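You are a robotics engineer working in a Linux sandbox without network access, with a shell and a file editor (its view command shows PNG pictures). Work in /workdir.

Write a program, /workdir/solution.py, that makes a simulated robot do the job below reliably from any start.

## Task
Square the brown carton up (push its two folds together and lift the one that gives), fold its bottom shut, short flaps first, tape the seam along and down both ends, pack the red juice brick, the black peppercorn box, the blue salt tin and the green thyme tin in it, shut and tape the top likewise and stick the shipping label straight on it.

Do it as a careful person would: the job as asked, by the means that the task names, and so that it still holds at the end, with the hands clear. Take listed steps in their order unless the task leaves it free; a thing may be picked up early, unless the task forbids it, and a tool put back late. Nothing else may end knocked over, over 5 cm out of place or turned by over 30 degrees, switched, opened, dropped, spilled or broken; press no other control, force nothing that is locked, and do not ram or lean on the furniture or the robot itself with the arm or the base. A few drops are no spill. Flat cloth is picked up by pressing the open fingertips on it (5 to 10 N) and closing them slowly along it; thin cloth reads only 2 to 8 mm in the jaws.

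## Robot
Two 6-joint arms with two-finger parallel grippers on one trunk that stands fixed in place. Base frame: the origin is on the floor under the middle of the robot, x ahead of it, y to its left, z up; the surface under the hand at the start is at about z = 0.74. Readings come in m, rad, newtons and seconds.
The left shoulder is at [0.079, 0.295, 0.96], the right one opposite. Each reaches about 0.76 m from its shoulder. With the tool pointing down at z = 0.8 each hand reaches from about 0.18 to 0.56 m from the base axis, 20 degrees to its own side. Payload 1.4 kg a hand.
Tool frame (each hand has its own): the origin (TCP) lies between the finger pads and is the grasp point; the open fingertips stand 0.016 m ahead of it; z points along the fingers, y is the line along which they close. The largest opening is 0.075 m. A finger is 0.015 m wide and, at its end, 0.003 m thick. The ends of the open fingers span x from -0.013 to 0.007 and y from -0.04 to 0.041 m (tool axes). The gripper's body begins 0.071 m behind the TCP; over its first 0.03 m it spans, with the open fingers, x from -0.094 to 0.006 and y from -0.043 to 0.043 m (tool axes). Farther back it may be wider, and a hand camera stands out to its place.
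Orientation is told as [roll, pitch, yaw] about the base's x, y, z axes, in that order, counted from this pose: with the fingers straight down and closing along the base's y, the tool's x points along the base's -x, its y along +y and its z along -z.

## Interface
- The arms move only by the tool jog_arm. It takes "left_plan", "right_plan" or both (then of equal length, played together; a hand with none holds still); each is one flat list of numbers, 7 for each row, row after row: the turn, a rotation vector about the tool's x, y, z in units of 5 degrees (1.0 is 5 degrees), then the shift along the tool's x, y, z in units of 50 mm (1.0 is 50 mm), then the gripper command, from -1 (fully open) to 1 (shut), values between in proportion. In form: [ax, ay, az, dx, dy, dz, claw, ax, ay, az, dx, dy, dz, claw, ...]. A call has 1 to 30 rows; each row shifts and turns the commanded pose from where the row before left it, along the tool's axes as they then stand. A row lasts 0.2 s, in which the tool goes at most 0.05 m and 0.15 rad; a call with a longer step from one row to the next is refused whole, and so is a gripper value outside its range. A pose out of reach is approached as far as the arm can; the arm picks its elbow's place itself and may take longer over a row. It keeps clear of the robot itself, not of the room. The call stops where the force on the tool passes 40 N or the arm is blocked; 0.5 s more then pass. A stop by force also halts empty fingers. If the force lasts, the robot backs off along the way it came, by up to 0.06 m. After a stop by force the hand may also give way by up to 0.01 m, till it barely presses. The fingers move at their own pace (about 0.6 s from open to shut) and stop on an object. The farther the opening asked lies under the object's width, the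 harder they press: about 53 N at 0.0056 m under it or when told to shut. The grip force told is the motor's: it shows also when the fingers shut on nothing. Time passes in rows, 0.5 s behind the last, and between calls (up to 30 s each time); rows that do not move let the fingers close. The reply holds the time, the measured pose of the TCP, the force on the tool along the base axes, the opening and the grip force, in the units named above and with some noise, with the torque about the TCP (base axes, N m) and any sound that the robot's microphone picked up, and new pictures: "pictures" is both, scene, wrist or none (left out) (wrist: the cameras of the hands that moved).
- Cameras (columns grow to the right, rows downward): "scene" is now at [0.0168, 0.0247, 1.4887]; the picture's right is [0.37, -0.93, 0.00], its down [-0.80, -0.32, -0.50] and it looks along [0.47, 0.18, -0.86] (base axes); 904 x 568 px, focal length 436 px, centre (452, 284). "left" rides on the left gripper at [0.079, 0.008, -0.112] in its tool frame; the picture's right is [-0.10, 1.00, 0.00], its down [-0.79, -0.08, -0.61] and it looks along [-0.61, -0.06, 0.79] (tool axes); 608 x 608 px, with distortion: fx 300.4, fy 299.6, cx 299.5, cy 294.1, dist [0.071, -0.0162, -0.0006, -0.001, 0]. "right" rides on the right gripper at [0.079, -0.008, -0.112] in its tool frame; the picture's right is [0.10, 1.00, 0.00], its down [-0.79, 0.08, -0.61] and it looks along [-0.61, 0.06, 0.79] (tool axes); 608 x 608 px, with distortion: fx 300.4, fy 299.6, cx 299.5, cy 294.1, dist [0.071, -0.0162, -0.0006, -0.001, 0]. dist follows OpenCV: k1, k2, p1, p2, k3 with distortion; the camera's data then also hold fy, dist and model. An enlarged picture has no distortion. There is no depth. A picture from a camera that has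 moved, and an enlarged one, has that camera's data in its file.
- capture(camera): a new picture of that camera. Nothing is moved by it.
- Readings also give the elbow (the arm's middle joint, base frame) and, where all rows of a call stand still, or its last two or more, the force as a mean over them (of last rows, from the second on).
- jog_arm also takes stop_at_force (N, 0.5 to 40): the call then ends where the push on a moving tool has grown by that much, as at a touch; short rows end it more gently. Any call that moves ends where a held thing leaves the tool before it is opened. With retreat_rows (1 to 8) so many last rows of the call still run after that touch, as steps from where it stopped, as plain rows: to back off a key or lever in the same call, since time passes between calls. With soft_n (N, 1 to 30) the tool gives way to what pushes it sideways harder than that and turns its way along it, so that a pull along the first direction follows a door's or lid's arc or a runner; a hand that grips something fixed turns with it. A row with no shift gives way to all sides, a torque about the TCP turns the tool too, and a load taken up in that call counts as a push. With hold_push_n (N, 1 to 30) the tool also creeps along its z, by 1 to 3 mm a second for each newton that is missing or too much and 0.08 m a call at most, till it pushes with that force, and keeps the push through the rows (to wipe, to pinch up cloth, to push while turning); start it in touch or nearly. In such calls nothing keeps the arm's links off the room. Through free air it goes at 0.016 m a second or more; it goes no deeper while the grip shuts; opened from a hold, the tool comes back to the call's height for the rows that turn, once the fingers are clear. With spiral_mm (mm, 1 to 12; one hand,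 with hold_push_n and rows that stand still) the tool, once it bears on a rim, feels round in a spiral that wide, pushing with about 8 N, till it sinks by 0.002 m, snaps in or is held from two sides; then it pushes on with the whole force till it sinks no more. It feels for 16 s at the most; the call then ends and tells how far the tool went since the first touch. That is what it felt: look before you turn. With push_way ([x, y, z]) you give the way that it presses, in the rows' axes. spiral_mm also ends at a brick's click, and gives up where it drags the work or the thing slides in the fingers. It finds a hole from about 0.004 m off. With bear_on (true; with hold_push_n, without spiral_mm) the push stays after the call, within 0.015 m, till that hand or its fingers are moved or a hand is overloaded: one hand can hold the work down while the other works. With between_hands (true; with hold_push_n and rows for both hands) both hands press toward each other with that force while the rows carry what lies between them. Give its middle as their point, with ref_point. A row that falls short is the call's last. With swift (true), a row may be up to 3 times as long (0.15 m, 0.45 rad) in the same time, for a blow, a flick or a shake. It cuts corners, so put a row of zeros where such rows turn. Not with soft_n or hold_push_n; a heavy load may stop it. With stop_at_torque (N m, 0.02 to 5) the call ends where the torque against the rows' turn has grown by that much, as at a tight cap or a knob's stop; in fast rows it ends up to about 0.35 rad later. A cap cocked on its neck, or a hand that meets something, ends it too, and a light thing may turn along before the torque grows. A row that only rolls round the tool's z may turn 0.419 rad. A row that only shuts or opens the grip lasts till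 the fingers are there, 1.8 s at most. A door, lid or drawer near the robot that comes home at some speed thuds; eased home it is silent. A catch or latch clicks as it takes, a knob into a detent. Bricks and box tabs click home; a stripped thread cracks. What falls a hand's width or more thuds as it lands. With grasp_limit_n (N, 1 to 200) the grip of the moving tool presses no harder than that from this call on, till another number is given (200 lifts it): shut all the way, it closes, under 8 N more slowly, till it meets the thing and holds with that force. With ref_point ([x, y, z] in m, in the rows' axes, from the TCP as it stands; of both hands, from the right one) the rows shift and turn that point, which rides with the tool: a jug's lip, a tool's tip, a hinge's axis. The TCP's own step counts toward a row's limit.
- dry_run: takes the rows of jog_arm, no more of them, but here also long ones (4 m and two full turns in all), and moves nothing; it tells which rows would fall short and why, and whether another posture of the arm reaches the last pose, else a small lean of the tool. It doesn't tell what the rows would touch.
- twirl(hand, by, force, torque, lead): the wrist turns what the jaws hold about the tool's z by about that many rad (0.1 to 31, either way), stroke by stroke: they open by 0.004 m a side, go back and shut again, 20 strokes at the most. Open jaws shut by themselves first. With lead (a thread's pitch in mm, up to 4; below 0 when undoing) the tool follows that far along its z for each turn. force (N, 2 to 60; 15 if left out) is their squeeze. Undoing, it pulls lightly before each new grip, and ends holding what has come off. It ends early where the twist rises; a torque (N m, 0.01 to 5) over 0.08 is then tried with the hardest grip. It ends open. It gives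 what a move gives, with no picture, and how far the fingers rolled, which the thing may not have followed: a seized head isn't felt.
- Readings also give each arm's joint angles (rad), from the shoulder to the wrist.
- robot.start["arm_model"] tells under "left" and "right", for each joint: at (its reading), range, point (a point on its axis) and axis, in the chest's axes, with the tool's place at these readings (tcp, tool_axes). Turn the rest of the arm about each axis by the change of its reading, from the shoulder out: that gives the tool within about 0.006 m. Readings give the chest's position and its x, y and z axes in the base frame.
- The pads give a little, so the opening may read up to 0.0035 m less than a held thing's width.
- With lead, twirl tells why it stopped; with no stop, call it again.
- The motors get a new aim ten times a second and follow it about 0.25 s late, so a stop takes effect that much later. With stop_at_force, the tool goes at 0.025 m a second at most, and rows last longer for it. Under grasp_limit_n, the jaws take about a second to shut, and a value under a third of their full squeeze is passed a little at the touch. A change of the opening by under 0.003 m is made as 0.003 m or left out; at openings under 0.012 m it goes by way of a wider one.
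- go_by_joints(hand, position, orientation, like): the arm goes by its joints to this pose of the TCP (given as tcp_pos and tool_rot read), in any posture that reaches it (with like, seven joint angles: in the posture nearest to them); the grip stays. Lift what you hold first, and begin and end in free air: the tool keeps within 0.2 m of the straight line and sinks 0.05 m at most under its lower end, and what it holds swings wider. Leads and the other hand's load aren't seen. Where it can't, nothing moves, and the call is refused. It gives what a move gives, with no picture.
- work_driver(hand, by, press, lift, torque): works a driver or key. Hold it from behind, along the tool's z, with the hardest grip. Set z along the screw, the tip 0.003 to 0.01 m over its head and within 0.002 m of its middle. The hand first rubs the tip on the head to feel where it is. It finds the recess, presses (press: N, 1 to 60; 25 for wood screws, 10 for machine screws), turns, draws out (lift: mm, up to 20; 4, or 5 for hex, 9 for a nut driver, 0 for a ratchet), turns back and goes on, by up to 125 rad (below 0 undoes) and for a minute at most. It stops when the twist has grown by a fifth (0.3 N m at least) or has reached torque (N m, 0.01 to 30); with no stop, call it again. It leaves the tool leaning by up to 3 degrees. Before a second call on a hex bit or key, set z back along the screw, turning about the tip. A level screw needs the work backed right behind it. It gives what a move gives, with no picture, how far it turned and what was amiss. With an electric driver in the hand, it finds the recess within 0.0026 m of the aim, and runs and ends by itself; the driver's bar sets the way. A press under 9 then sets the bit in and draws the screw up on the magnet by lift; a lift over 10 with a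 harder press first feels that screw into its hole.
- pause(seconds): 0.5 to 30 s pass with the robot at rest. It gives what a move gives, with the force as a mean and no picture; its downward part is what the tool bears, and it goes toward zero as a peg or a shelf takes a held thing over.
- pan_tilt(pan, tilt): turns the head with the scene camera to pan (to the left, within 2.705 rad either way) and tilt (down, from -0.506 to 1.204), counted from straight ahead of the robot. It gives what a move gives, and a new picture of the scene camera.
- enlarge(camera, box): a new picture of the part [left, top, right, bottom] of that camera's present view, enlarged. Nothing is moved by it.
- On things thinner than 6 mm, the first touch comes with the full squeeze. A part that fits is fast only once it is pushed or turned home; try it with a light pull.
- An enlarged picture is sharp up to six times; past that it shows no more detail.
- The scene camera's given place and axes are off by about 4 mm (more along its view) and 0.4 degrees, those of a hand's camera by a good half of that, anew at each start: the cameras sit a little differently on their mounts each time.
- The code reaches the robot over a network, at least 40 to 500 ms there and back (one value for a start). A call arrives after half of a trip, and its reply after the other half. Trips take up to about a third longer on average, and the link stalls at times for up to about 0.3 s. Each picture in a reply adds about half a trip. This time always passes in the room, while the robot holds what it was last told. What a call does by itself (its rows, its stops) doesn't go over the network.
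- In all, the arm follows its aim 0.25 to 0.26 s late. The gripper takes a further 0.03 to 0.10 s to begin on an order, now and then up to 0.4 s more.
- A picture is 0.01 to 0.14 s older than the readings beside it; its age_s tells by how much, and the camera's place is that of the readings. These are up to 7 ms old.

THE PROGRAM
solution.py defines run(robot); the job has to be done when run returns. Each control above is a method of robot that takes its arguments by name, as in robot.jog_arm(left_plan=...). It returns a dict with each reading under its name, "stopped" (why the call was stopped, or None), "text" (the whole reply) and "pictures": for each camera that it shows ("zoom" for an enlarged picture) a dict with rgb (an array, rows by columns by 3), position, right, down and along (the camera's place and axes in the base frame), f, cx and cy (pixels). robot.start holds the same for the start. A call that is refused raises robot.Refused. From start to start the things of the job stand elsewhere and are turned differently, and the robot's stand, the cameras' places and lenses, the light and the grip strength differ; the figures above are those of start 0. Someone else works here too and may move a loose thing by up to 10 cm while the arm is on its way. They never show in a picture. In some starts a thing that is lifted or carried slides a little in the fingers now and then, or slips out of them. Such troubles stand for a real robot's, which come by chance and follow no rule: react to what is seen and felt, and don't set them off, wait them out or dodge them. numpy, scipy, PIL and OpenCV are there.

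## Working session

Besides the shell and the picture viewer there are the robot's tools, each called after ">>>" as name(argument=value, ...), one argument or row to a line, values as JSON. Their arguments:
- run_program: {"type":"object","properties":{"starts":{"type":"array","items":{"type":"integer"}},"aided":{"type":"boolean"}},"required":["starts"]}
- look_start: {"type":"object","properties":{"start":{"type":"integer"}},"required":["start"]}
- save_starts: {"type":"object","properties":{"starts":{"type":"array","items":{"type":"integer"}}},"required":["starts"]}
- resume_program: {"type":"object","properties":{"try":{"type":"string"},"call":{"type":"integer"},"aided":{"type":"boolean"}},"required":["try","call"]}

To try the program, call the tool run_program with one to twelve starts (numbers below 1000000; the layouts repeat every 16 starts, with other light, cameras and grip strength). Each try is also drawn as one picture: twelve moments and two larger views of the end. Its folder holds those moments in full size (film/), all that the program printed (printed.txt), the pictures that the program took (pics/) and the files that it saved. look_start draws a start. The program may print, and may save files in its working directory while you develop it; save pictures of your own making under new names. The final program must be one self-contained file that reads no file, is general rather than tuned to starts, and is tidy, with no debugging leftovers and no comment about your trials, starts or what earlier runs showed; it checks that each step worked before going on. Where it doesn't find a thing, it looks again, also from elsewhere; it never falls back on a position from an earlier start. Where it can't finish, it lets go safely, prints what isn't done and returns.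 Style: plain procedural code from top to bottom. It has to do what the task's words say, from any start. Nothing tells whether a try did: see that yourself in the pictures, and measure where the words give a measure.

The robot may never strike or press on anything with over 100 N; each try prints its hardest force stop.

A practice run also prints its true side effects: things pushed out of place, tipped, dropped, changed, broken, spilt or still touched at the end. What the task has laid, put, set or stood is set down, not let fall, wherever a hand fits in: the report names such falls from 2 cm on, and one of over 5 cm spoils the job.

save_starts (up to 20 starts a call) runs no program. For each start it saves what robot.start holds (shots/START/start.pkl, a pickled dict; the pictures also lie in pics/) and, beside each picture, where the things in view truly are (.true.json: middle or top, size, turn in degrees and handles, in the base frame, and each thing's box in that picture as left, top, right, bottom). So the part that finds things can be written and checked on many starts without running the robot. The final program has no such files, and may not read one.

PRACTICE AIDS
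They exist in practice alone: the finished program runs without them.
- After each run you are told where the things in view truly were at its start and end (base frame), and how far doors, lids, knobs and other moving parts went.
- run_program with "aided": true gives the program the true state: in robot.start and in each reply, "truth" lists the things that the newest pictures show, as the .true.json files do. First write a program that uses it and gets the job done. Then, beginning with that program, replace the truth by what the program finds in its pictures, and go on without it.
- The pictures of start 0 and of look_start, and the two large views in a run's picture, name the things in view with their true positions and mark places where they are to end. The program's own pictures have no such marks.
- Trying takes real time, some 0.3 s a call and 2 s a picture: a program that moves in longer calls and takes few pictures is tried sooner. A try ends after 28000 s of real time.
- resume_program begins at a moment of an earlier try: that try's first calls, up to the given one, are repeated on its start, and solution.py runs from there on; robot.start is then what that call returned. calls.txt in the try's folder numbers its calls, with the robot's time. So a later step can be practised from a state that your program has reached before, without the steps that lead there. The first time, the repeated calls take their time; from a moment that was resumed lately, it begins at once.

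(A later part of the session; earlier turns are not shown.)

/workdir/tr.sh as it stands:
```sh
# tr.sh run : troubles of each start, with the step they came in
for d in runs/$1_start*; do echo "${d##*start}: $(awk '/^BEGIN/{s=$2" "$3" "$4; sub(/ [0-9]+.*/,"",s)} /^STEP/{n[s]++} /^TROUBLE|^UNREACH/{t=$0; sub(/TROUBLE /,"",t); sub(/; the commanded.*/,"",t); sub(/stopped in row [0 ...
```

```bash
cd /workdir && grep -v chose runs/119_start152/log.txt | awk '/^BEGIN taping the top/{f=1} f' | grep -v '^   T \|^#' | tail -n +42 | cut -c1-200 | head -70; sh tr.sh 119 900
```

```text
  roller [-0.02   0.001  0.006] [-0.022  0.     0.007] 10 [ 0.7  0.3 -6. ] [ 0.2  0.3 -6.3] L [ 0.37  -0.255  0.363] ['heard: snap']
  track 0.78 [-0. -0.  0.] 0.1
  == tracked front wall err [-0.  1. -0.] K [ 0.436 -0.043  0.795] long axis 152.6 skew 89.6 [[90, 90, 90, 90], [90, 90, 90, 90]]
TROUBLE the tape has torn
  shares [0.71 0.88]
  == measured 0.88 front wall err [-1. -0. -0.] K [ 0.42  -0.067  0.795] long axis 136.5 skew 89.7 [[90, 90, 90, 90], [51, 87, 43, 87]]
STEP placed_step 1269 2641
STEP <lambda> 1269 2641
  move right [ 0.435 -0.045  0.795] 155 0.6
       l [0.224 0.354 1.217] [ 1.6 -2.1 -0.4] r [0.381 0.02  0.874] [ 0.5  0.3 -1.4]
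  shares [0.9  0.91]
  == measured 0.90 front wall err [-1. -0. -0.] K [ 0.434 -0.046  0.795] long axis 154.1 skew 89.6 [[90, 90, 90, 90], [51, 87, 43, 87]]
  at gun 0.00 [-0.02  -0.506  0.769] 151 err [ 2 -1  0] -1.3
  at gun 0.92 [-0.025 -0.504  0.769] 153 err [-3  1  0] 0.6
  at gun 0.83 [-0.024 -0.503  0.769] 152 err [-2  2  0] 0.3
   gun lifted off (array([-3.,  3., -6.]), 0, 8) F [ 3.2 -1.2  3.6] o 0.0218
       l [ 0.074 -0.001  0.043] [-1.1  0.4 -3.4] r [ 0.165  0.599 -0.03 ] [-2.5 -1.4  8.8]
       l [ 0.076 -0.002  0.028] [-1.1  0.2 -6.7] r [ 0.165  0.599 -0.03 ] [-2.5 -1.4  8.7]
       l [ 0.078 -0.001  0.013] [-0.9  0.1 -9.9] r [ 0.165  0.599 -0.03 ] [-2.5 -1.4  8.7]
       l [ 0.079 -0.002 -0.005] [ -0.8   0.1 -15.6] r [ 0.165  0.599 -0.03 ] [-2.5 -1.4  8.6]
  track 0.86 [ 0.    -0.002  0.   ] -0.7
  == tracked front wall err [-1.  0. -0.] K [ 0.435 -0.044  0.795] long axis 153.4 skew 89.6 [[90, 90, 90, 90], [90, 90, 90, 90]]
  roller [-0.127  0.009 -0.058] [-0.128  0.    -0.045] 3 [0. 0. 0.] [-0.1  0.7  2.5] L [ 0.079  0.001 -0.005] []
  roller [-0.13   0.004 -0.05 ] [-0.128  0.    -0.045] 3 [ 0.3 -0.   1.8] [0.2 0.4 2.3] L [ 0.078  0.001 -0.005] []
  roller [-0.128  0.    -0.048] [-0.128  0.    -0.045] 3 [ 0.5 -0.4  2.2] [0.3 0.6 2.8] L [ 0.079  0.001 -0.005] []
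  roller [-0.113  0.006 -0.055] [-0.124  0.    -0.045] 3 [6. 0. 0.] [4.5 1.  1.4] L [ 0.077 -0.001 -0.004] ['heard: rip']
  roller [-0.124  0.003 -0.051] [-0.128 -0.006 -0.045] 3 [0. 0. 0.] [-0.1 -0.2  0.1] L [ 0.079  0.001 -0.005] []
  roller [-0.125 -0.002 -0.049] [-0.128 -0.006 -0.045] 3 [-0.1 -1.4 -0.2] [-0.  -0.7  0.3] L [ 0.079  0.002 -0.005] []
  roller [-0.113 -0.001 -0.052] [-0.124 -0.006 -0.045] 3 [6. 0. 0.] [4.6 1.  1. ] L [ 0.077 -0.001 -0.004] []
  roller [-0.112  0.    -0.049] [-0.113  0.    -0.044] 3 [6. 0. 2.] [5.6 2.1 3.1] L [ 0.077 -0.001 -0.004] []
  roller [-0.112  0.001 -0.045] [-0.112  0.    -0.041] 3 [6.  0.5 2.8] [5.7 2.4 3.7] L [ 0.077 -0.002 -0.004] []
  roller [-0.112  0.002 -0.04 ] [-0.112  0.    -0.037] 3 [6.  0.9 3.5] [5.9 2.  3.9] L [ 0.077 -0.002 -0.004] []
  roller [-0.112  0.002 -0.034] [-0.112  0.    -0.032] 3 [6.  0.9 3.7] [6.  2.3 4.3] L [ 0.077 -0.002 -0.004] []
  roller [-0.112  0.003 -0.027] [-0.112  0.    -0.026] 3 [6.  0.8 4. ] [5.9 1.3 4. ] L [ 0.077 -0.002 -0.004] []
  roller [-0.112  0.002 -0.023] [-0.112  0.    -0.019] 3 [6.  0.4 3.8] [6.  2.3 4.7] L [ 0.077 -0.002 -0.004] []
  roller [-0.112  0.002 -0.015] [-0.112  0.    -0.015] 3 [6.  0.6 4.4] [5.9 1.1 4.1] L [ 0.077 -0.002 -0.004] []
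  roller [-0.117  0.003 -0.015] [-0.112  0.002 -0.015] 3 [0.5 0.  1.5] [0.7 0.5 1.5] L [ 0.079  0.001 -0.005] []
  roller [-0.113  0.008  0.004] [-0.112  0.     0.022] 3 [0. 0. 0.] [0.4 2.  3.4] L [ 0.079  0.001 -0.005] []
  roller [-0.108  0.006  0.014] [-0.112  0.     0.022] 3 [0.5 0.7 2.8] [0.3 1.3 3.8] L [ 0.078 -0.    -0.005] []
  roller [-0.113  0.     0.023] [-0.112  0.     0.022] 3 [0.5 0.4 3.6] [0.4 1.2 3.1] L [ 0.078 -0.    -0.005] []
  roller [-0.09   0.004  0.013] [-0.09  0.    0.02] 3 [0. 0. 0.] [-0.   0.9  1.5] L [ 0.079  0.001 -0.005] []
  roller [-0.09   0.003  0.009] [-0.09   0.     0.011] 3 [ 0.  0. -6.] [-0.1 -0.2 -5.9] L [ 0.079  0.001 -0.005] []
TROUBLE the tape does not take
TROUBLE route [ 0.16  0.32  1.74  0.04  0.88 -0.42] [-1.41  0.18  2.28  0.84 -0.19 -0.94] [-0.0034 -0.03  ] {'plate': ((-0.03), 1), 'carton': ((-0.003), 0)} ['put_back', 'travel', 'route']
TROUBLE no free way for the right hand
TROUBLE route [ 0.16  0.32  1.74  0.04  0.88 -0.42] [-0.3  -0.35  1.5   1.25  0.    0.  ] [-0.0034  0.0677] {'carton': ((-0.003), 0)} ['park_one', 'travel', 'route']
TROUBLE no free way for the right hand
TROUBLE route [ 0.16  0.32  1.74  0.04  0.88 -0.42] [-0.3  -0.35  1.5   1.25  0.    0.  ] [-0.0034  0.0677] {'carton': ((-0.003), 0)} ['park_one', 'travel', 'route']
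TROUBLE no free way for the right hand
TROUBLE route [ 0.16  0.32  1.74  0.04  0.88 -0.42] [-1.41  0.18  2.28  0.84 -0.19 -0.94] [-0.0034 -0.03  ] {'plate': ((-0.03), 1), 'carton': ((-0.003), 0)} ['put_back', 'travel', 'route']
TROUBLE no free way for the right hand
TROUBLE route [ 0.16  0.32  1.74  0.04  0.88 -0.42] [-0.3  -0.35  1.5   1.25  0.    0.  ] [-0.0034  0.0677] {'carton': ((-0.003), 0)} ['park_one', 'travel', 'route']
TROUBLE no free way for the right hand
TROUBLE route [ 0.16  0.32  1.74  0.04  0.88 -0.42] [-0.3  -0.35  1.5   1.25  0.    0.  ] [-0.0034  0.0677] {'carton': ((-0.003), 0)} ['park_one', 'travel', 'route']
TROUBLE no free way for the right hand
FAILED taping the top no free way for the right hand
140: [packing] 928:the hand does not get down on the red juice brick| 
141: [squaring the carton] 252:(left hand): the force on the tool passed its limit | 382:(left hand): the force on the tool passed its limit | [standing it bottom] 559:the blue salt tin does not lie as it did| 575:the blue salt tin does not lie as it did| [taping the bottom] 851:the hands cannot reach that| [taping the top] 1653:the hands cannot reach that| 
142: [packing] 939:out of reach| 
143: [taping the top] 1289:the hands cannot reach that| 
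146: [making room] 164:the green thyme tin is not in the hand| 198:the green thyme tin does not lie as it did| [taping the bottom] 843:the hands cannot reach that| [packing] 1375:the blue salt tin does not lie as it did| 
152: [making room] 497:the hand does not get down on the red juice brick| 678:(right hand): the arm was blocked (hand on something| 738:(right hand): the arm was blocked (hand on something| 795:(right hand): the arm was blocked (hand on something| [packing] 1847:the hands cannot reach that| 2024:the hands cannot reach that| 2146:the hands cannot reach that| 2182:the green thyme tin does not get to the bottom| 2184:the green thyme tin does not get to the bottom| [taping the top] 2603:the tape has torn| 2746:the tape does not take| 2750:route [ 0.16  0.32  1.74  0.04  0.88 -0.42] [-1.41  | 2751:no free way for the right hand| 2753:route [ 0.16  0.32  1.74  0.04  0.88 -0.42] [-0.3  -| 2754:no free way for the right hand| 2755:route [ 0.16  0.32  1.74  0.04  0.88 -0.42] [-0.3  -| 2756:no free way for the right hand| 2758:route [ 0.16  0.32  1.74  0.04  0.88 -0.42] [-1.41  | 2759:no free way for t
153: [making room] 625:(right hand): the held thing left the tool| 729:(right hand): the arm was blocked (hand on something| 786:(right hand): the arm was blocked (hand on something| [taping the bottom] 1472:the hands cannot reach that| [packing] 1990:the black peppercorn box does not get to the bottom| 1992:the black peppercorn box does not get to the bottom| 2034:the black peppercorn box does not get to the bottom| 2036:the black peppercorn box does not get to the bottom| 2078:the black peppercorn box does not get to the bottom| 2080:the black peppercorn box does not get to the bottom| 2123:the black peppercorn box does not get to the bottom| 2125:the black peppercorn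 box does not get to the bottom| 2140:the black peppercorn box does not get to the bottom| 
162: [making room] 248:the black peppercorn box cannot be made out| 
168: [making room] 440:the hands cannot reach that| 778:the label is not to be seen| 
169: [making room] 473:(right hand): the force on the tool passed its limit| 725:(right hand): the arm was blocked (hand on something| 784:(right hand): the arm was blocked (hand on something| [folding the bottom] 1297:the flap is not in the hand| [packing] 1930:the hands cannot reach that| [sticking the label] 2770:the hands cannot reach that| 
184: [making room] 564:the blue salt tin is not in the hand| 752:(right hand): the arm was blocked (hand on something| 808:(right hand): the arm was blocked (hand on something| [packing] 1759:the hands cannot reach that| [taping the top] 2234:the hands cannot reach that| [sticking the label] 2684:the label has stayed on its feeder| 
185: [making room] 439:the hands cannot reach that| 681:(right hand): the arm was blocked (hand on something| 728:(right hand): the arm was blocked (hand on something| 786:(right hand): the arm was blocked (hand on something| 955:the gun is not to be seen| 
```

```bash
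cd /workdir && sed -n 1,140p src/d_square.py
```

```text
# ---- measuring the carton; its frame K is in its middle, with x toward the left wall and z toward the top
def carton_state(): return S['K'], S['skew'], S['flaps']
def set_carton(K, skew, flaps):
    S.update(K=K, skew=skew, flaps=np.array(flaps, float)); S['things']['carton'] = panels(*carton_state())
def stages(states):
    """The carton's boards, each with a frame for every one of these states."""
    return [(np.array([b[0] for b in same]), same[0][1]) for same in zip(*[panels(*state) for state in states])]
def resting(K, skew, flaps):
    """The carton's frame, moved up or down till its lowest corner is on the table."""
    return shifted(K, (TABLE - min(at(T, CORNERS * half)[:, 2].min() for T, half in panels(K, skew, flaps))) * Z)
def sheet():
    """The frame of the lying carton's front wall."""
    K = S['K']
    return place(*at(K, V(np.cos(S['skew']), -np.sin(S['skew']), 0) * WIDTH / 2)[:2], heading(K[:3, 2]))
def fit_carton(pic, K, skew, flaps, give_skew, give_flaps, reaches=(48, 32, 16, 8, 5)):
    """The carton's state near this one that best fits the picture, and the share of its outline that does."""
    def state(x):
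        a, T = skew + x[3], slid(K, x)
        if abs(K[2, 1]) > 0.7: T[2, 3] = TABLE + BOARD + np.sin(a) * WIDTH / 2
        return T, a, flaps + x[4:].reshape(2, 4)
    give_skew = 0.5 if S['taped'].any() else give_skew
    spread = np.r_[0.02, 0.02, 10 * D, give_skew * D, np.where(S['taped'][:, None], 0.01, give_flaps * np.ones((2, 4))).ravel() * D]
    fits = [fit_outline([pic], 'brown', lambda x: solids(panels(*state(x))), V(0, 0, 0, s * give_skew * D, *[0] * 8), spread, reaches, part=0.6) for s in (0, -1, 1)[:1 + 2 * (give_skew > 2)]]
    x, share = max(fits, key=lambda f: f[1]); x[4:] *= (spread[4:] > 3.5 * D) | (np.abs(x[4:]) > 6 * D)
    return state(x), share
RIM = np.array([(x, 1, 0, 1, 0, 0) for x in np.linspace(-0.9, 0.9, 20)] + [(x, y, 0, 0, 1, 0) for x in (-1, 1) for y in np.linspace(-0.5, 0.9, 7)])
def rim_shows(pic, boards, k):
    """How well the free rim of one board lies on steps in brightness, where the other boards don't hide it."""
    T, half = boards[k]; P = at(T, RIM[:, :3] * half); uv = pixel(pic, P); normal = unit(pixel(pic, P + 0.001 * RIM[:, 3:] @ T[:3, :3].T) - uv)[:, ::-1] * (1, -1)
    rays = P[:, None] + unit(pic['T'][:3, 3] - P)[:, None] * np.arange(0.005, 0.2, 0.004)[:, None]
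    free = np.min([box_gap(b, rays).min(1) for b in boards[:k] + boards[k + 1:]], 0) > 0.0005
    (_, one, clear), (_, two, _) = [edges(dict(pic, hidden=pic['robot']), tone(pic, 'bright'), uv, way * normal, 8) for way in (1, -1)]
    return np.mean(free * clear * (np.minimum(np.maximum(one, two) / 0.3, 1) - 0.4))
def short_flaps(pic, K, skew, flaps):
    """The flaps with the upper short ones put right, as these hardly show in the outline: the near one by its rim, and folded ones by the long flaps on them."""
    end = upper_end(K); near = ends(K)[0]; long = flaps[end, [0, 2]].max() / D
    angle = max(V(-56, -50, -44, -4, 0, 4, 40, 46, 52) * D, key=lambda a: rim_shows(pic, panels(K, skew, turned(flaps, end, {near: a})), 4 + 4 * end + near))
    if long < 20 and abs(angle - flaps[end, near]) > 25 * D: flaps = turned(flaps, end, {near: angle})
    return turned(flaps, end, {i: np.interp(long, (4, 8, 30, 45, 90), (48, 62, 82, 87, 90)) * D for i in (1, 3) if flaps[end, i] > 25 * D})
def carton_picture(K, half):
    """A close-up of the carton, with what else looks brown hidden: the floor, the walls, the tape roll and the red brick."""
    pic = close_up(K[:3, 3], half); behind = solids([(S['at']['table'] @ offset(0, -0.2, 0), TOP[1] + 0.2 * Y), S['things']['leaflet'][0]])
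    pic['robot'] = pic['hidden'].copy(); pic['hidden'] |= 1 - paint(pic, behind) | paint(pic, [body for name in ('gun', 'red juice brick') for body in solids(S['things'].get(name, [])[:1])])
    return pic
def carton_shows(guesses, skew, flaps):
    """Fit the carton's place, its skew and its flaps to a close-up, these within about so many degrees of one of the guesses; gives whether it fits."""
    pic = carton_picture(S['K'], 0.22)
    fits = [fit_carton(pic, *guess, skew, flaps) for guess in guesses]; state, share = fits[np.argmax([f[1] - 0.01 * k for k, f in enumerate(fits)])]
    P('  shares', np.round([f[1] for f in fits], 2))  # dev
    wide = carton_picture(S['K'], 0.4) if share < 0.7 else None
    for K, *shape in guesses if share < 0.7 else []:
        bodies = solids(panels(np.eye(4), *shape))
        K = max((refine([wide], 'brown', bodies, slid(K, x), 0.035) for x in itertools.product(V(0, -0.07, 0.07), V(0, -0.07, 0.07), V(0, -25, 25) * D)), key=lambda f: f[1])[0]
        pic = carton_picture(K, 0.22); state, share = max((state, share), fit_carton(pic, K, *shape, skew, flaps), key=lambda f: f[1])
    for i in (0, 2, 1, 3) * 2:
        K, a, f = state; end = int(K[2, 2] > 0.7 or S['taped'][0])
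        if share > 0.78 or S['taped'][end]: break
        fits = [fit_carton(pic, K, a, turned(f, end, {i: angle * D}), 1, 4, (10, 5)) for angle in range(-60, 91 if i % 2 else 46, 15)]
        state, share = max([(state, share), *[fit for fit in fits if fit[1] > share + 0.02]], key=lambda fit: fit[1] + 0.3 * rim_shows(pic, panels(*fit[0]), 4 + 4 * end + i))
    if share > 0.55: set_carton(*state[:2], short_flaps(pic, *state) if abs(state[0][2, 2]) > 0.7 else state[2])
    report('measured %.2f' % share, pic)  # dev
    return share > 0.55
def measure(skew=1, flaps=1):
    """Look at the carton, also with the head turned if need be, and then at the loose things."""
    park(); guesses = [carton_state()] + S.pop('before', [])
    for turn in (0, 0.35, -0.35):
        if turn: turn_head(heading(S['K'][:3, 3]) + turn, 1.1)
        if carton_shows(guesses, skew + 10 * abs(turn), flaps + 20 * abs(turn)): break
    else: raise Failed('the carton cannot be made out')
    if turn: turn_head(S['pan'])
    watch()
    return True
def let_go():
    """Take the force off the empty hands, open them a little, and draw them back the way that has most room."""
    hands = [hand for hand in HANDS if S['held'][hand] is None]
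    for hand in S['adrift']: attempt(settle, hand, joints(hand))
    for hand in hands: attempt(play, {hand: [joints(hand)]}, 0.1, {hand: max(S['width'][hand], min(opening(hand) + 0.012, 0.075))}, grasp_limit_n=200)
    for hand in hands:
        T = pose(hand)
        if gap(hand, joints(hand), skip=['arm']) > 0.04: continue
        options = ways(lambda back, up: [shifted(T, d * unit(up * Z - back * T[:3, 2])) for d in (0.03, 0.06)], (1, 0.3), (0, 0.5, 1))
        way, rating = pick(hand, np.eye(4), options, 0.005)
        if rating > -100: attempt(go, hand, *way)
    for hand in HANDS:
        if S['taken'][hand]: attempt(put_back, hand)
def attempt(step, *arguments, **named):
    """Do a step; gives what kept it from its end, if anything did."""
    try: step(*arguments, **named)
    except Failed as error:
        P('TROUBLE', error)  # dev
        return str(error)
def persist(step, done, tries=3, strict=False):
    """Do a step till the check after it holds."""
    for _ in range(tries):
        P('STEP', step.__name__, S['n'], round(S['last']['t']))  # dev
        before = carton_state(); trouble = attempt(step); S['before'] = [before]; S.pop('least', None)
        if trouble: let_go()
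        good = done(); S.pop('before', None)
        if good and not (trouble and strict):
            S['apart'] = 0.005
            return
    raise Failed(trouble or 'the check after it failed')
def best(*rated):
    """The ways among these that all can be gone."""
    if min(r[1] for r in rated) < S.pop('least', -0.7): raise Failed('the hands cannot reach that')
    return rated
# ---- squaring the carton up
def sheet_room(C):
    """The room round the flat carton in this frame, which has to stay on the table."""
    return min(clearance([(C @ SHEET[0], SHEET[1])]), inside(at(C, SHEET[0][:3, 3])) - 0.05)
def sheet_path(C, goal):
    """Frames on the flat carton's way to a goal: straight, or with its turn made at a spot that has room for it."""
    a, b = C @ SHEET[0], goal @ SHEET[0]; need = min(sheet_room(C), 0.012) - 0.002
    def path(spot):
        stops = [a, b] if spot is None else [a, frame(a[:3, :3], spot), frame(b[:3, :3], spot), b]
        count = lambda u, v: int(max(norm(u[:3, 3] - v[:3, 3]) / 0.02, norm(logm(u[:3, :3].T @ v[:3, :3])) / 0.1)) + 2
        return [C] + [between(u, v, t) @ inv(SHEET[0]) for u, v in zip(stops, stops[1:]) for t in np.linspace(0, 1, count(u, v))[1:]]
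    spots = spread_over(a, V(0.24, 0.24), 0.03); prices = norm(spots - a[:3, 3]) + norm(spots - b[:3, 3])
    spot, rating = search(lambda p: (1 + (sheet_room(T) - need) / 0.01 for T in path(p)[::-1]), [None, *spots], np.r_[0, prices])
    return path(spot), rating
def dragging_ways(path):
    """For each hand, the best way for its open fingertips to ride on the flat carton through these frames."""
    frames = np.array([path[0], *path, path[-1]]); heights = [0.05] + [0.011] * len(path) + [0.05]; other = None
    spots = [V(x, y, 0) for x in (-0.09, 0, 0.09) for y in (0.065, -0.03, -0.12, -0.21)]; left = lambda p: at(path[len(path) // 2], p)[1]
    for hand in ('right', 'left'):
        spots = sorted(spots, key=left, reverse=hand == 'left'); turn = -heading(frames[len(path) // 2][:3, 0]) / D
        toward = turn + (40 if hand == 'right' else -40)
        options = ways(lambda p, lean, camera: [tool(lean, toward, camera, *p[:2], z) for z in heights], spots[:9], (0, 14, -14), (180, 135, -135, 90, -90))
        W, rating = pick(hand, frames, options, 0.015, width=0.05, touch=['table'], skip=['carton'] + ['arm'] * (other is None), other=other)
        other = ik(hand, W[::2])[0]
        yield W, rating
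def drag(path):
    """Drag the flat carton along this path under both hands' fingertips, as far as they can follow it."""
    count, rating = search(lambda n: (r for _, r in dragging_ways(path[:n])), range(len(path), 1, -1), np.linspace(0, 1, len(path) - 1))
    riders = {hand: W for hand, (W, rating) in zip(('right', 'left'), best(*dragging_ways(path[:count])))}
    for hand, W in riders.items(): travel(hand, W[0], 0.05)
    for hand, W in riders.items(): servo(hand, shifted(W[1], 0.012 * Z))
    play({hand: bear(hand, W[1], -6 * Z) for hand, W in riders.items()}, 0.05)
    play({hand: bear(hand, W[2:-1], -6 * Z + 2.5 * unit(np.diff(W[1:-1, :3, 3], axis=0) + 1e-6)) for hand, W in riders.items()}, 0.05)
    pulls = dict.fromkeys(HANDS, 0)
```

```bash
cd /workdir && sed -n 140,270p src/d_square.py
```

```text
    pulls = dict.fromkeys(HANDS, 0)
    for _ in range(4):
        lags = {hand: (W[-2][:3, 3] - tip(hand)) * V(1, 1, 0) for hand, W in riders.items()}
        if max(map(norm, lags.values())) < 0.004: break
        pulls = {hand: pulls[hand] + unit(lag) * min(250 * norm(lag), 2) for hand, lag in lags.items()}
        play({hand: bear(hand, W[-2], -6 * Z + 2.5 * unit((W[-2] - W[-3])[:3, 3] + 1e-6) + pulls[hand]) for hand, W in riders.items()}, 0.05)
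    loc(path[count - 1], 'dragged')  # dev
    play({hand: bear(hand, W[-2:]) for hand, W in riders.items()}, 0.08)
    set_carton(lying(path[count - 1], S['skew']), S['skew'], S['flaps'])
def pinch(half, side, slant, along, flip):
    """A pose in a flap's frame with the jaws near its corner, slanted from along the hinge toward the hinge."""
    z = V(-side * np.cos(slant * D), -np.sin(slant * D), 0)
    return frame(axes(z, np.cross(z, Z) * flip), V(side * (half - 0.018 - along), FLAP / 2 - 0.018, 0) + 0.012 * z)
def feel_flap(hand):
    if not 0.001 < opening(hand) < 0.006: raise Failed('the flap is not in the hand')
def grab_flap(hand): jaws(hand, 0); feel_flap(hand)
def turned(flaps, end, angles):
    flaps = flaps.copy()
    for i, a in angles.items(): flaps[end, i] = a
    return flaps
def raised(C, skew, angle=88):
    """The lying carton's state with these degrees of skew, and the back bottom flap raised by so many."""
    return lying(C, skew * D), skew * D, turned(S['flaps'], 0, {2: -angle * D})
def back_flap(*state): return panels(*raised(*state))[6][0]
def flap_edge(angle): return V(0.003 - HEIGHT / 2 - FLAP * np.cos(angle * D), -0.2, 0.006 + FLAP * np.sin(angle * D))
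def from_below(R, p): return frame(R, p + np.sign(R[2, 1]) * R[:, 1] * 0.02)
def opening_ways(C):
    """The right hand's way under the back flap and over with it, and the left hand's onto the back wall, onto the front flap, and to the left fold."""
    flaps = [back_flap(np.eye(4), *state) for state in ((2, 42), (2, 65), (2,), (30,), (60,), (85,), (105,), (120,), (135,), (88, 45))]
    def way(flip, toward, slant, lean):
        R = aim_axes(lean * D, toward * D, (toward + 90 * flip) * D); grip = pinch(0, -1, slant, 0.032, flip) @ offset(0, 0, -0.002)
        return [from_below(R, p) for p in (V(-0.145, -0.2, 0.04), V(-0.145, -0.2, 0), flap_edge(42))] + [F @ grip for F in flaps] + [flaps[-1] @ grip @ offset(0, 0, -0.045)]
    W, rating = pick('right', C, ways(way, (1, -1), (0, 12, -12, 24), (90, 78, 102, 66, 114, 126), (48, 54)), 0.015, width=0.04, touch=['table'], skip=['arm', 'carton']); Q = ik('right', W)[0]
    yield W, rating
    presses = ways(lambda y, lean, toward, camera: [tool(lean, toward, camera, -0.015, y, z) for z in (0.05, 0.011)], (-0.1, -0.085, -0.07), (12, 20, 26), (-60, -30, -90), (180, 135, -135, 90, -90))
    yield pick('left', C, presses, 0.02, width=0.04, touch=['table'], skip=['carton'], other=[*Q[:4], ik('right', shifted(W[2], C[:3, :3] @ V(0.02, 0.005, 0.02)))[0]])
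    pins = ways(lambda x, y, lean, toward, camera: [tool(lean, toward, camera, x, y, 0.004) @ offset(0, 0, -back) for back in (0.09, 0, 0, 0, 0, 0, 0, 0.09)], (-0.098, -0.108), (-0.07, -0.064), (48, 54, 42), (0, -12, -24, 12), (90, -90))
    yield pick('left', C, pins, 0.008, width=0, touch=['table', 'carton'], other=Q[5:10], carton=stages([raised(C, skew) for skew in (2, 2, 15, 30, 45, 75, 102, 58)]))
    stops = ways(lambda lean, toward, camera, x: [tool(lean, toward, camera, x, 0.114 + y, z) for y, z in ((0.03, 0.07), (0, 0), (0.05, 0.08))], (45, 50, 40), (-90, -75, -60, -45), (-90, -120, 180), (-0.03, 0, -0.06))
    yield pick('left', C, stops, 0.008, width=0, touch=['table', 'carton'], other=Q[7:10], carton=stages([raised(C, skew) for skew in (58, 102, 102)]))
def opening_rating(C):
    yield min(sheet_room(C), inside(at(C, [(-0.14, -0.2, 0), (-0.11, -0.07, 0), (-0.06, 0.115, 0)]))) / 0.015
    yield from (clearance(panels(*raised(C, skew))) / 0.015 for skew in (135, 90))
    yield from (r for _, r in opening_ways(C))
def opening_spots():
    """The frames that the flat carton may be opened in, and their prices."""
    C = sheet(); spots = [C] + [place(*p) for p in itertools.product(np.arange(0.42, 0.57, 0.02), np.arange(-0.13, 0.13, 0.025), np.arange(-32, 33, 8) * D)]
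    return spots, np.array([0] + [0.3 + 0.5 * norm((T - C)[:3, 3]) + 0.1 * norm(T[:3, 0] - C[:3, 0]) + 2 * abs(T[0, 3] - 0.485) for T in spots[1:]])
def flap_is_up(): return S['flaps'][0, 2] < -30 * D
def place_sheet():
    """Bring the lying carton to where both hands can work on it."""
    goal, rating = make_room(opening_rating, *opening_spots())
    P('  opening spot', np.round(goal[:2, 3], 3), round(heading(goal[:3, 0]) / D), round(rating, 2))  # dev
    for moves in range(4):
        if min(opening_rating(sheet())) > min(rating, 0.8) - 0.3 - 0.2 * moves: return
        if S['skew'] > 12 * D or flap_is_up(): move_carton(lying(goal, S['skew']), 0)
        else: drag(sheet_path(sheet(), goal)[0])
        measure()
def raise_flap(C, above, low, grip, up, down):
    """Hold the flat carton down, lift the back flap by its edge, and pinch it; gives the frame in which the carton then lies."""
    travel('left', up, 0.04); servo('left', shifted(down, 0.012 * Z)); push('left', down, -14 * Z); anchor = tip('left')
    def slip(): return (tip('left') - anchor) * V(1, 1, 0)
    def spot(*p): return from_below(low[:3, :3], at(C, *p) + slip())
    travel('right', above, 0.04); servo('right', shifted(low, 0.012 * Z)); push('right', low, -3 * Z, 0.04); floor = tip('right')[2] - low[2, 3]
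    go('right', shifted(low, 0.012 * Z))
    for x in (-0.14, -0.13, -0.12):
        servo('right', spot(x, -0.2, floor + 0.003), speed=0.03, limit=5)
        loc(C, 'slide %.4f' % floor)  # dev
    flat = S['flaps'][0, 2] > -6 * D; push('right', pose('right'), 3.5 * flat * C[:3, 0] - 1.5 * Z)
    error = (C[:3, :3].T @ (tip('right') - spot(flap_edge(0))[:3, 3]) + V(0.003, 0, 0.003)) * V(flat, 0, 1)
    loc(C, 'edge'); P('  error', np.round(error, 4))  # dev
    for angle in (8, 18, 30, 42, 30):
        servo('right', spot(flap_edge(angle) + error + min(angle, 18) * 0.0002 * X), limit=10)
        loc(C, 'flap')  # dev
    moved = slip() + C[:3, 0] * error[0]; servo('right', shifted(grip, moved), limit=6); grab_flap('right')
    C = shifted(C, moved); set_carton(*raised(C, 2, 42)); lift_off('left', shifted(down, slip()))
    return C
def lead(C, grip, skew, force, way):
    """Take the pinched back wall to this skew with this force, and with more of it along this way while it lags."""
    T = back_flap(C, skew) @ grip; A = C[:3, :3]
    for more in (0, 2, 4, 6, 8):
        push('right', T, A @ (force + more * way), 0.08); feel_flap('right')
        loc(C, 'lead %d %d' % (skew, more))  # dev
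        if dot(T[:3, 3] - tip('right'), A @ along_arc(skew)) < 0.01: return
    raise Failed('the walls do not give')
def along_arc(skew): return V(0, np.sin(skew * D), np.cos(skew * D))
def lift_wall(C, grip, skew, near, pin):
    """Pin the front flap on the table, and lift the back wall, so that the walls part; gives the frame in which the carton then lies."""
    travel('left', near, 0); go('left', shifted(pin, 0.012 * Z)); servo('left', shifted(pin, 0.008 * Z), limit=5); push('left', pin, -16 * Z); anchor = tip('left')
    loc(C, 'pinned')  # dev
    for angle in [a for a in (15, 30, 45, 60, 75, 90, 102) if a > skew]:
        play({'left': bear('left', pin, -16 * Z - 4 * np.sin(angle * D) * C[:3, 1]), 'right': bear('right', back_flap(C, angle - 8) @ grip, 4 * C[:3, :3] @ along_arc(angle))}, 0.08)
        lead(shifted(C, (tip('left') - anchor) * V(1, 1, 0)), grip, angle, 5 * along_arc(angle), along_arc(angle))
    moved = (tip('left') - anchor) * V(1, 1, 0); C = shifted(C, moved); pin = shifted(pin, moved)
    play({'left': bear('left', [pin] * 3, -14 * Z), 'right': bear('right', [back_flap(C, angle) @ grip for angle in (88, 73, 58)])}, 0.08); set_carton(*raised(C, 58))
    loc(C, 'back')  # dev
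    push('left', pin, 0 * Z); go('left', shifted(pin, 0.01 * Z), shifted(near, moved))
    return C
def push_folds(C, grip, above, stop, away):
    """Push the upper fold toward the lower one, against the left hand, and press it on over so far that the walls spring back to square."""
    A = C[:3, :3]; travel('left', above, 0); servo('left', shifted(stop, 0.015 * Z)); push('left', stop, A @ V(0, -1, -5)); C = shifted(C, 0.006 * A[:, 1])
    for angle, force in ((72, 4), (88, 6), (102, 8)):
        way = unit(0.085 * Y - (back_flap(np.eye(4), angle) @ grip)[:3, 3] * V(0, 1, 1)); push('left', stop, A @ V(0, -0.5 * force, -5)); lead(C, grip, angle, force * way, way)
    play({'left': bear('left', stop, -A[:, 1]), 'right': bear('right', back_flap(C, 106) @ grip, A @ V(0, 2.2, -12))}, 0.08); go('left', shifted(stop, A @ V(0, 0.015, 0.015)), away)
    set_carton(*raised(C, 106)); park('left')
    for angle in (116, 126): lead(C, grip, angle, V(0, 1, -9), -Z)
    attempt(lead, C, grip, 133, V(0, 1, -9), -Z); feel_flap('right'); call('pause', seconds=25)
    play({'right': bear('right', [back_flap(C, angle) @ grip for angle in (126, 109, 92)], np.outer((-5, -3, -2), Z))}, 0.08)
    push('right', [back_flap(C, 90, angle) @ grip for angle in (66, 45)], -2 * Z); jaws('right', 0.03); go('right', back_flap(C, 90, 45) @ grip @ offset(0, 0, -0.045))
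    set_carton(*raised(C, 92, 45))
def open_carton():
    """Pinch the back flap and turn it upright; lift the back wall by it, and push the two folds together."""
    place_sheet(); C = start = sheet(); skew = S['skew'] / D; W, presses, pins, stops = [way for way, _ in best(*opening_ways(C))]; grip = inv(back_flap(C, 2, 42)) @ W[3]
    if flap_is_up():
        T = back_flap(C, skew, 42) @ grip; pinch_flap('right', T @ offset(0, 0, -0.045), T, 0.055)
    else: C = raise_flap(C, *W[:2], W[3], *presses); travel('left', shifted(pins[0], 0.1 * C[:3, 1] + 0.05 * Z), 0)
    loc(C, 'pinched')  # dev
    for angle in (58, 74, 88):
        T = back_flap(C, skew, angle) @ grip; push('right', T, -6 * Z, point=at(inv(T), at(C, 0, -0.2 + WIDTH * (1 - np.cos(skew * D)), 0)))
        loc(C, 'turn')  # dev
    feel_flap('right'); C = shifted(C, (tip('right') - T[:3, 3]) * V(1, 1, 0)); set_carton(*raised(C, skew))
    if skew < 50: C = lift_wall(C, grip, skew, *(C @ inv(start) @ pins[:2]))
    push_folds(C, grip, *(C @ inv(start) @ stops))
def squared():
    """Whether the carton is about square, whichever state a try has left it in."""
    guesses = [raised(sheet(), *state) for state in ((90, 45), (55, 45), (25, 45), (2, 45), (2, 20), (2, 0))]; set_carton(*min(guesses, key=lambda guess: abs(guess[1] - S['skew']) + abs(guess[2] - S['flaps']).max() / 10)); S['before'] = guesses
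    return measure(10, some_flaps(0, [2], 10)) and 81 * D < S['skew'] < 103 * D
def some_flaps(end, which, degrees): return turned(np.ones((2, 4)), end, {i: degrees if i in which else 3 for i in range(4)})
def square_up():
    measure(); persist(open_carton, squared, 4); S['busy'] = []
```

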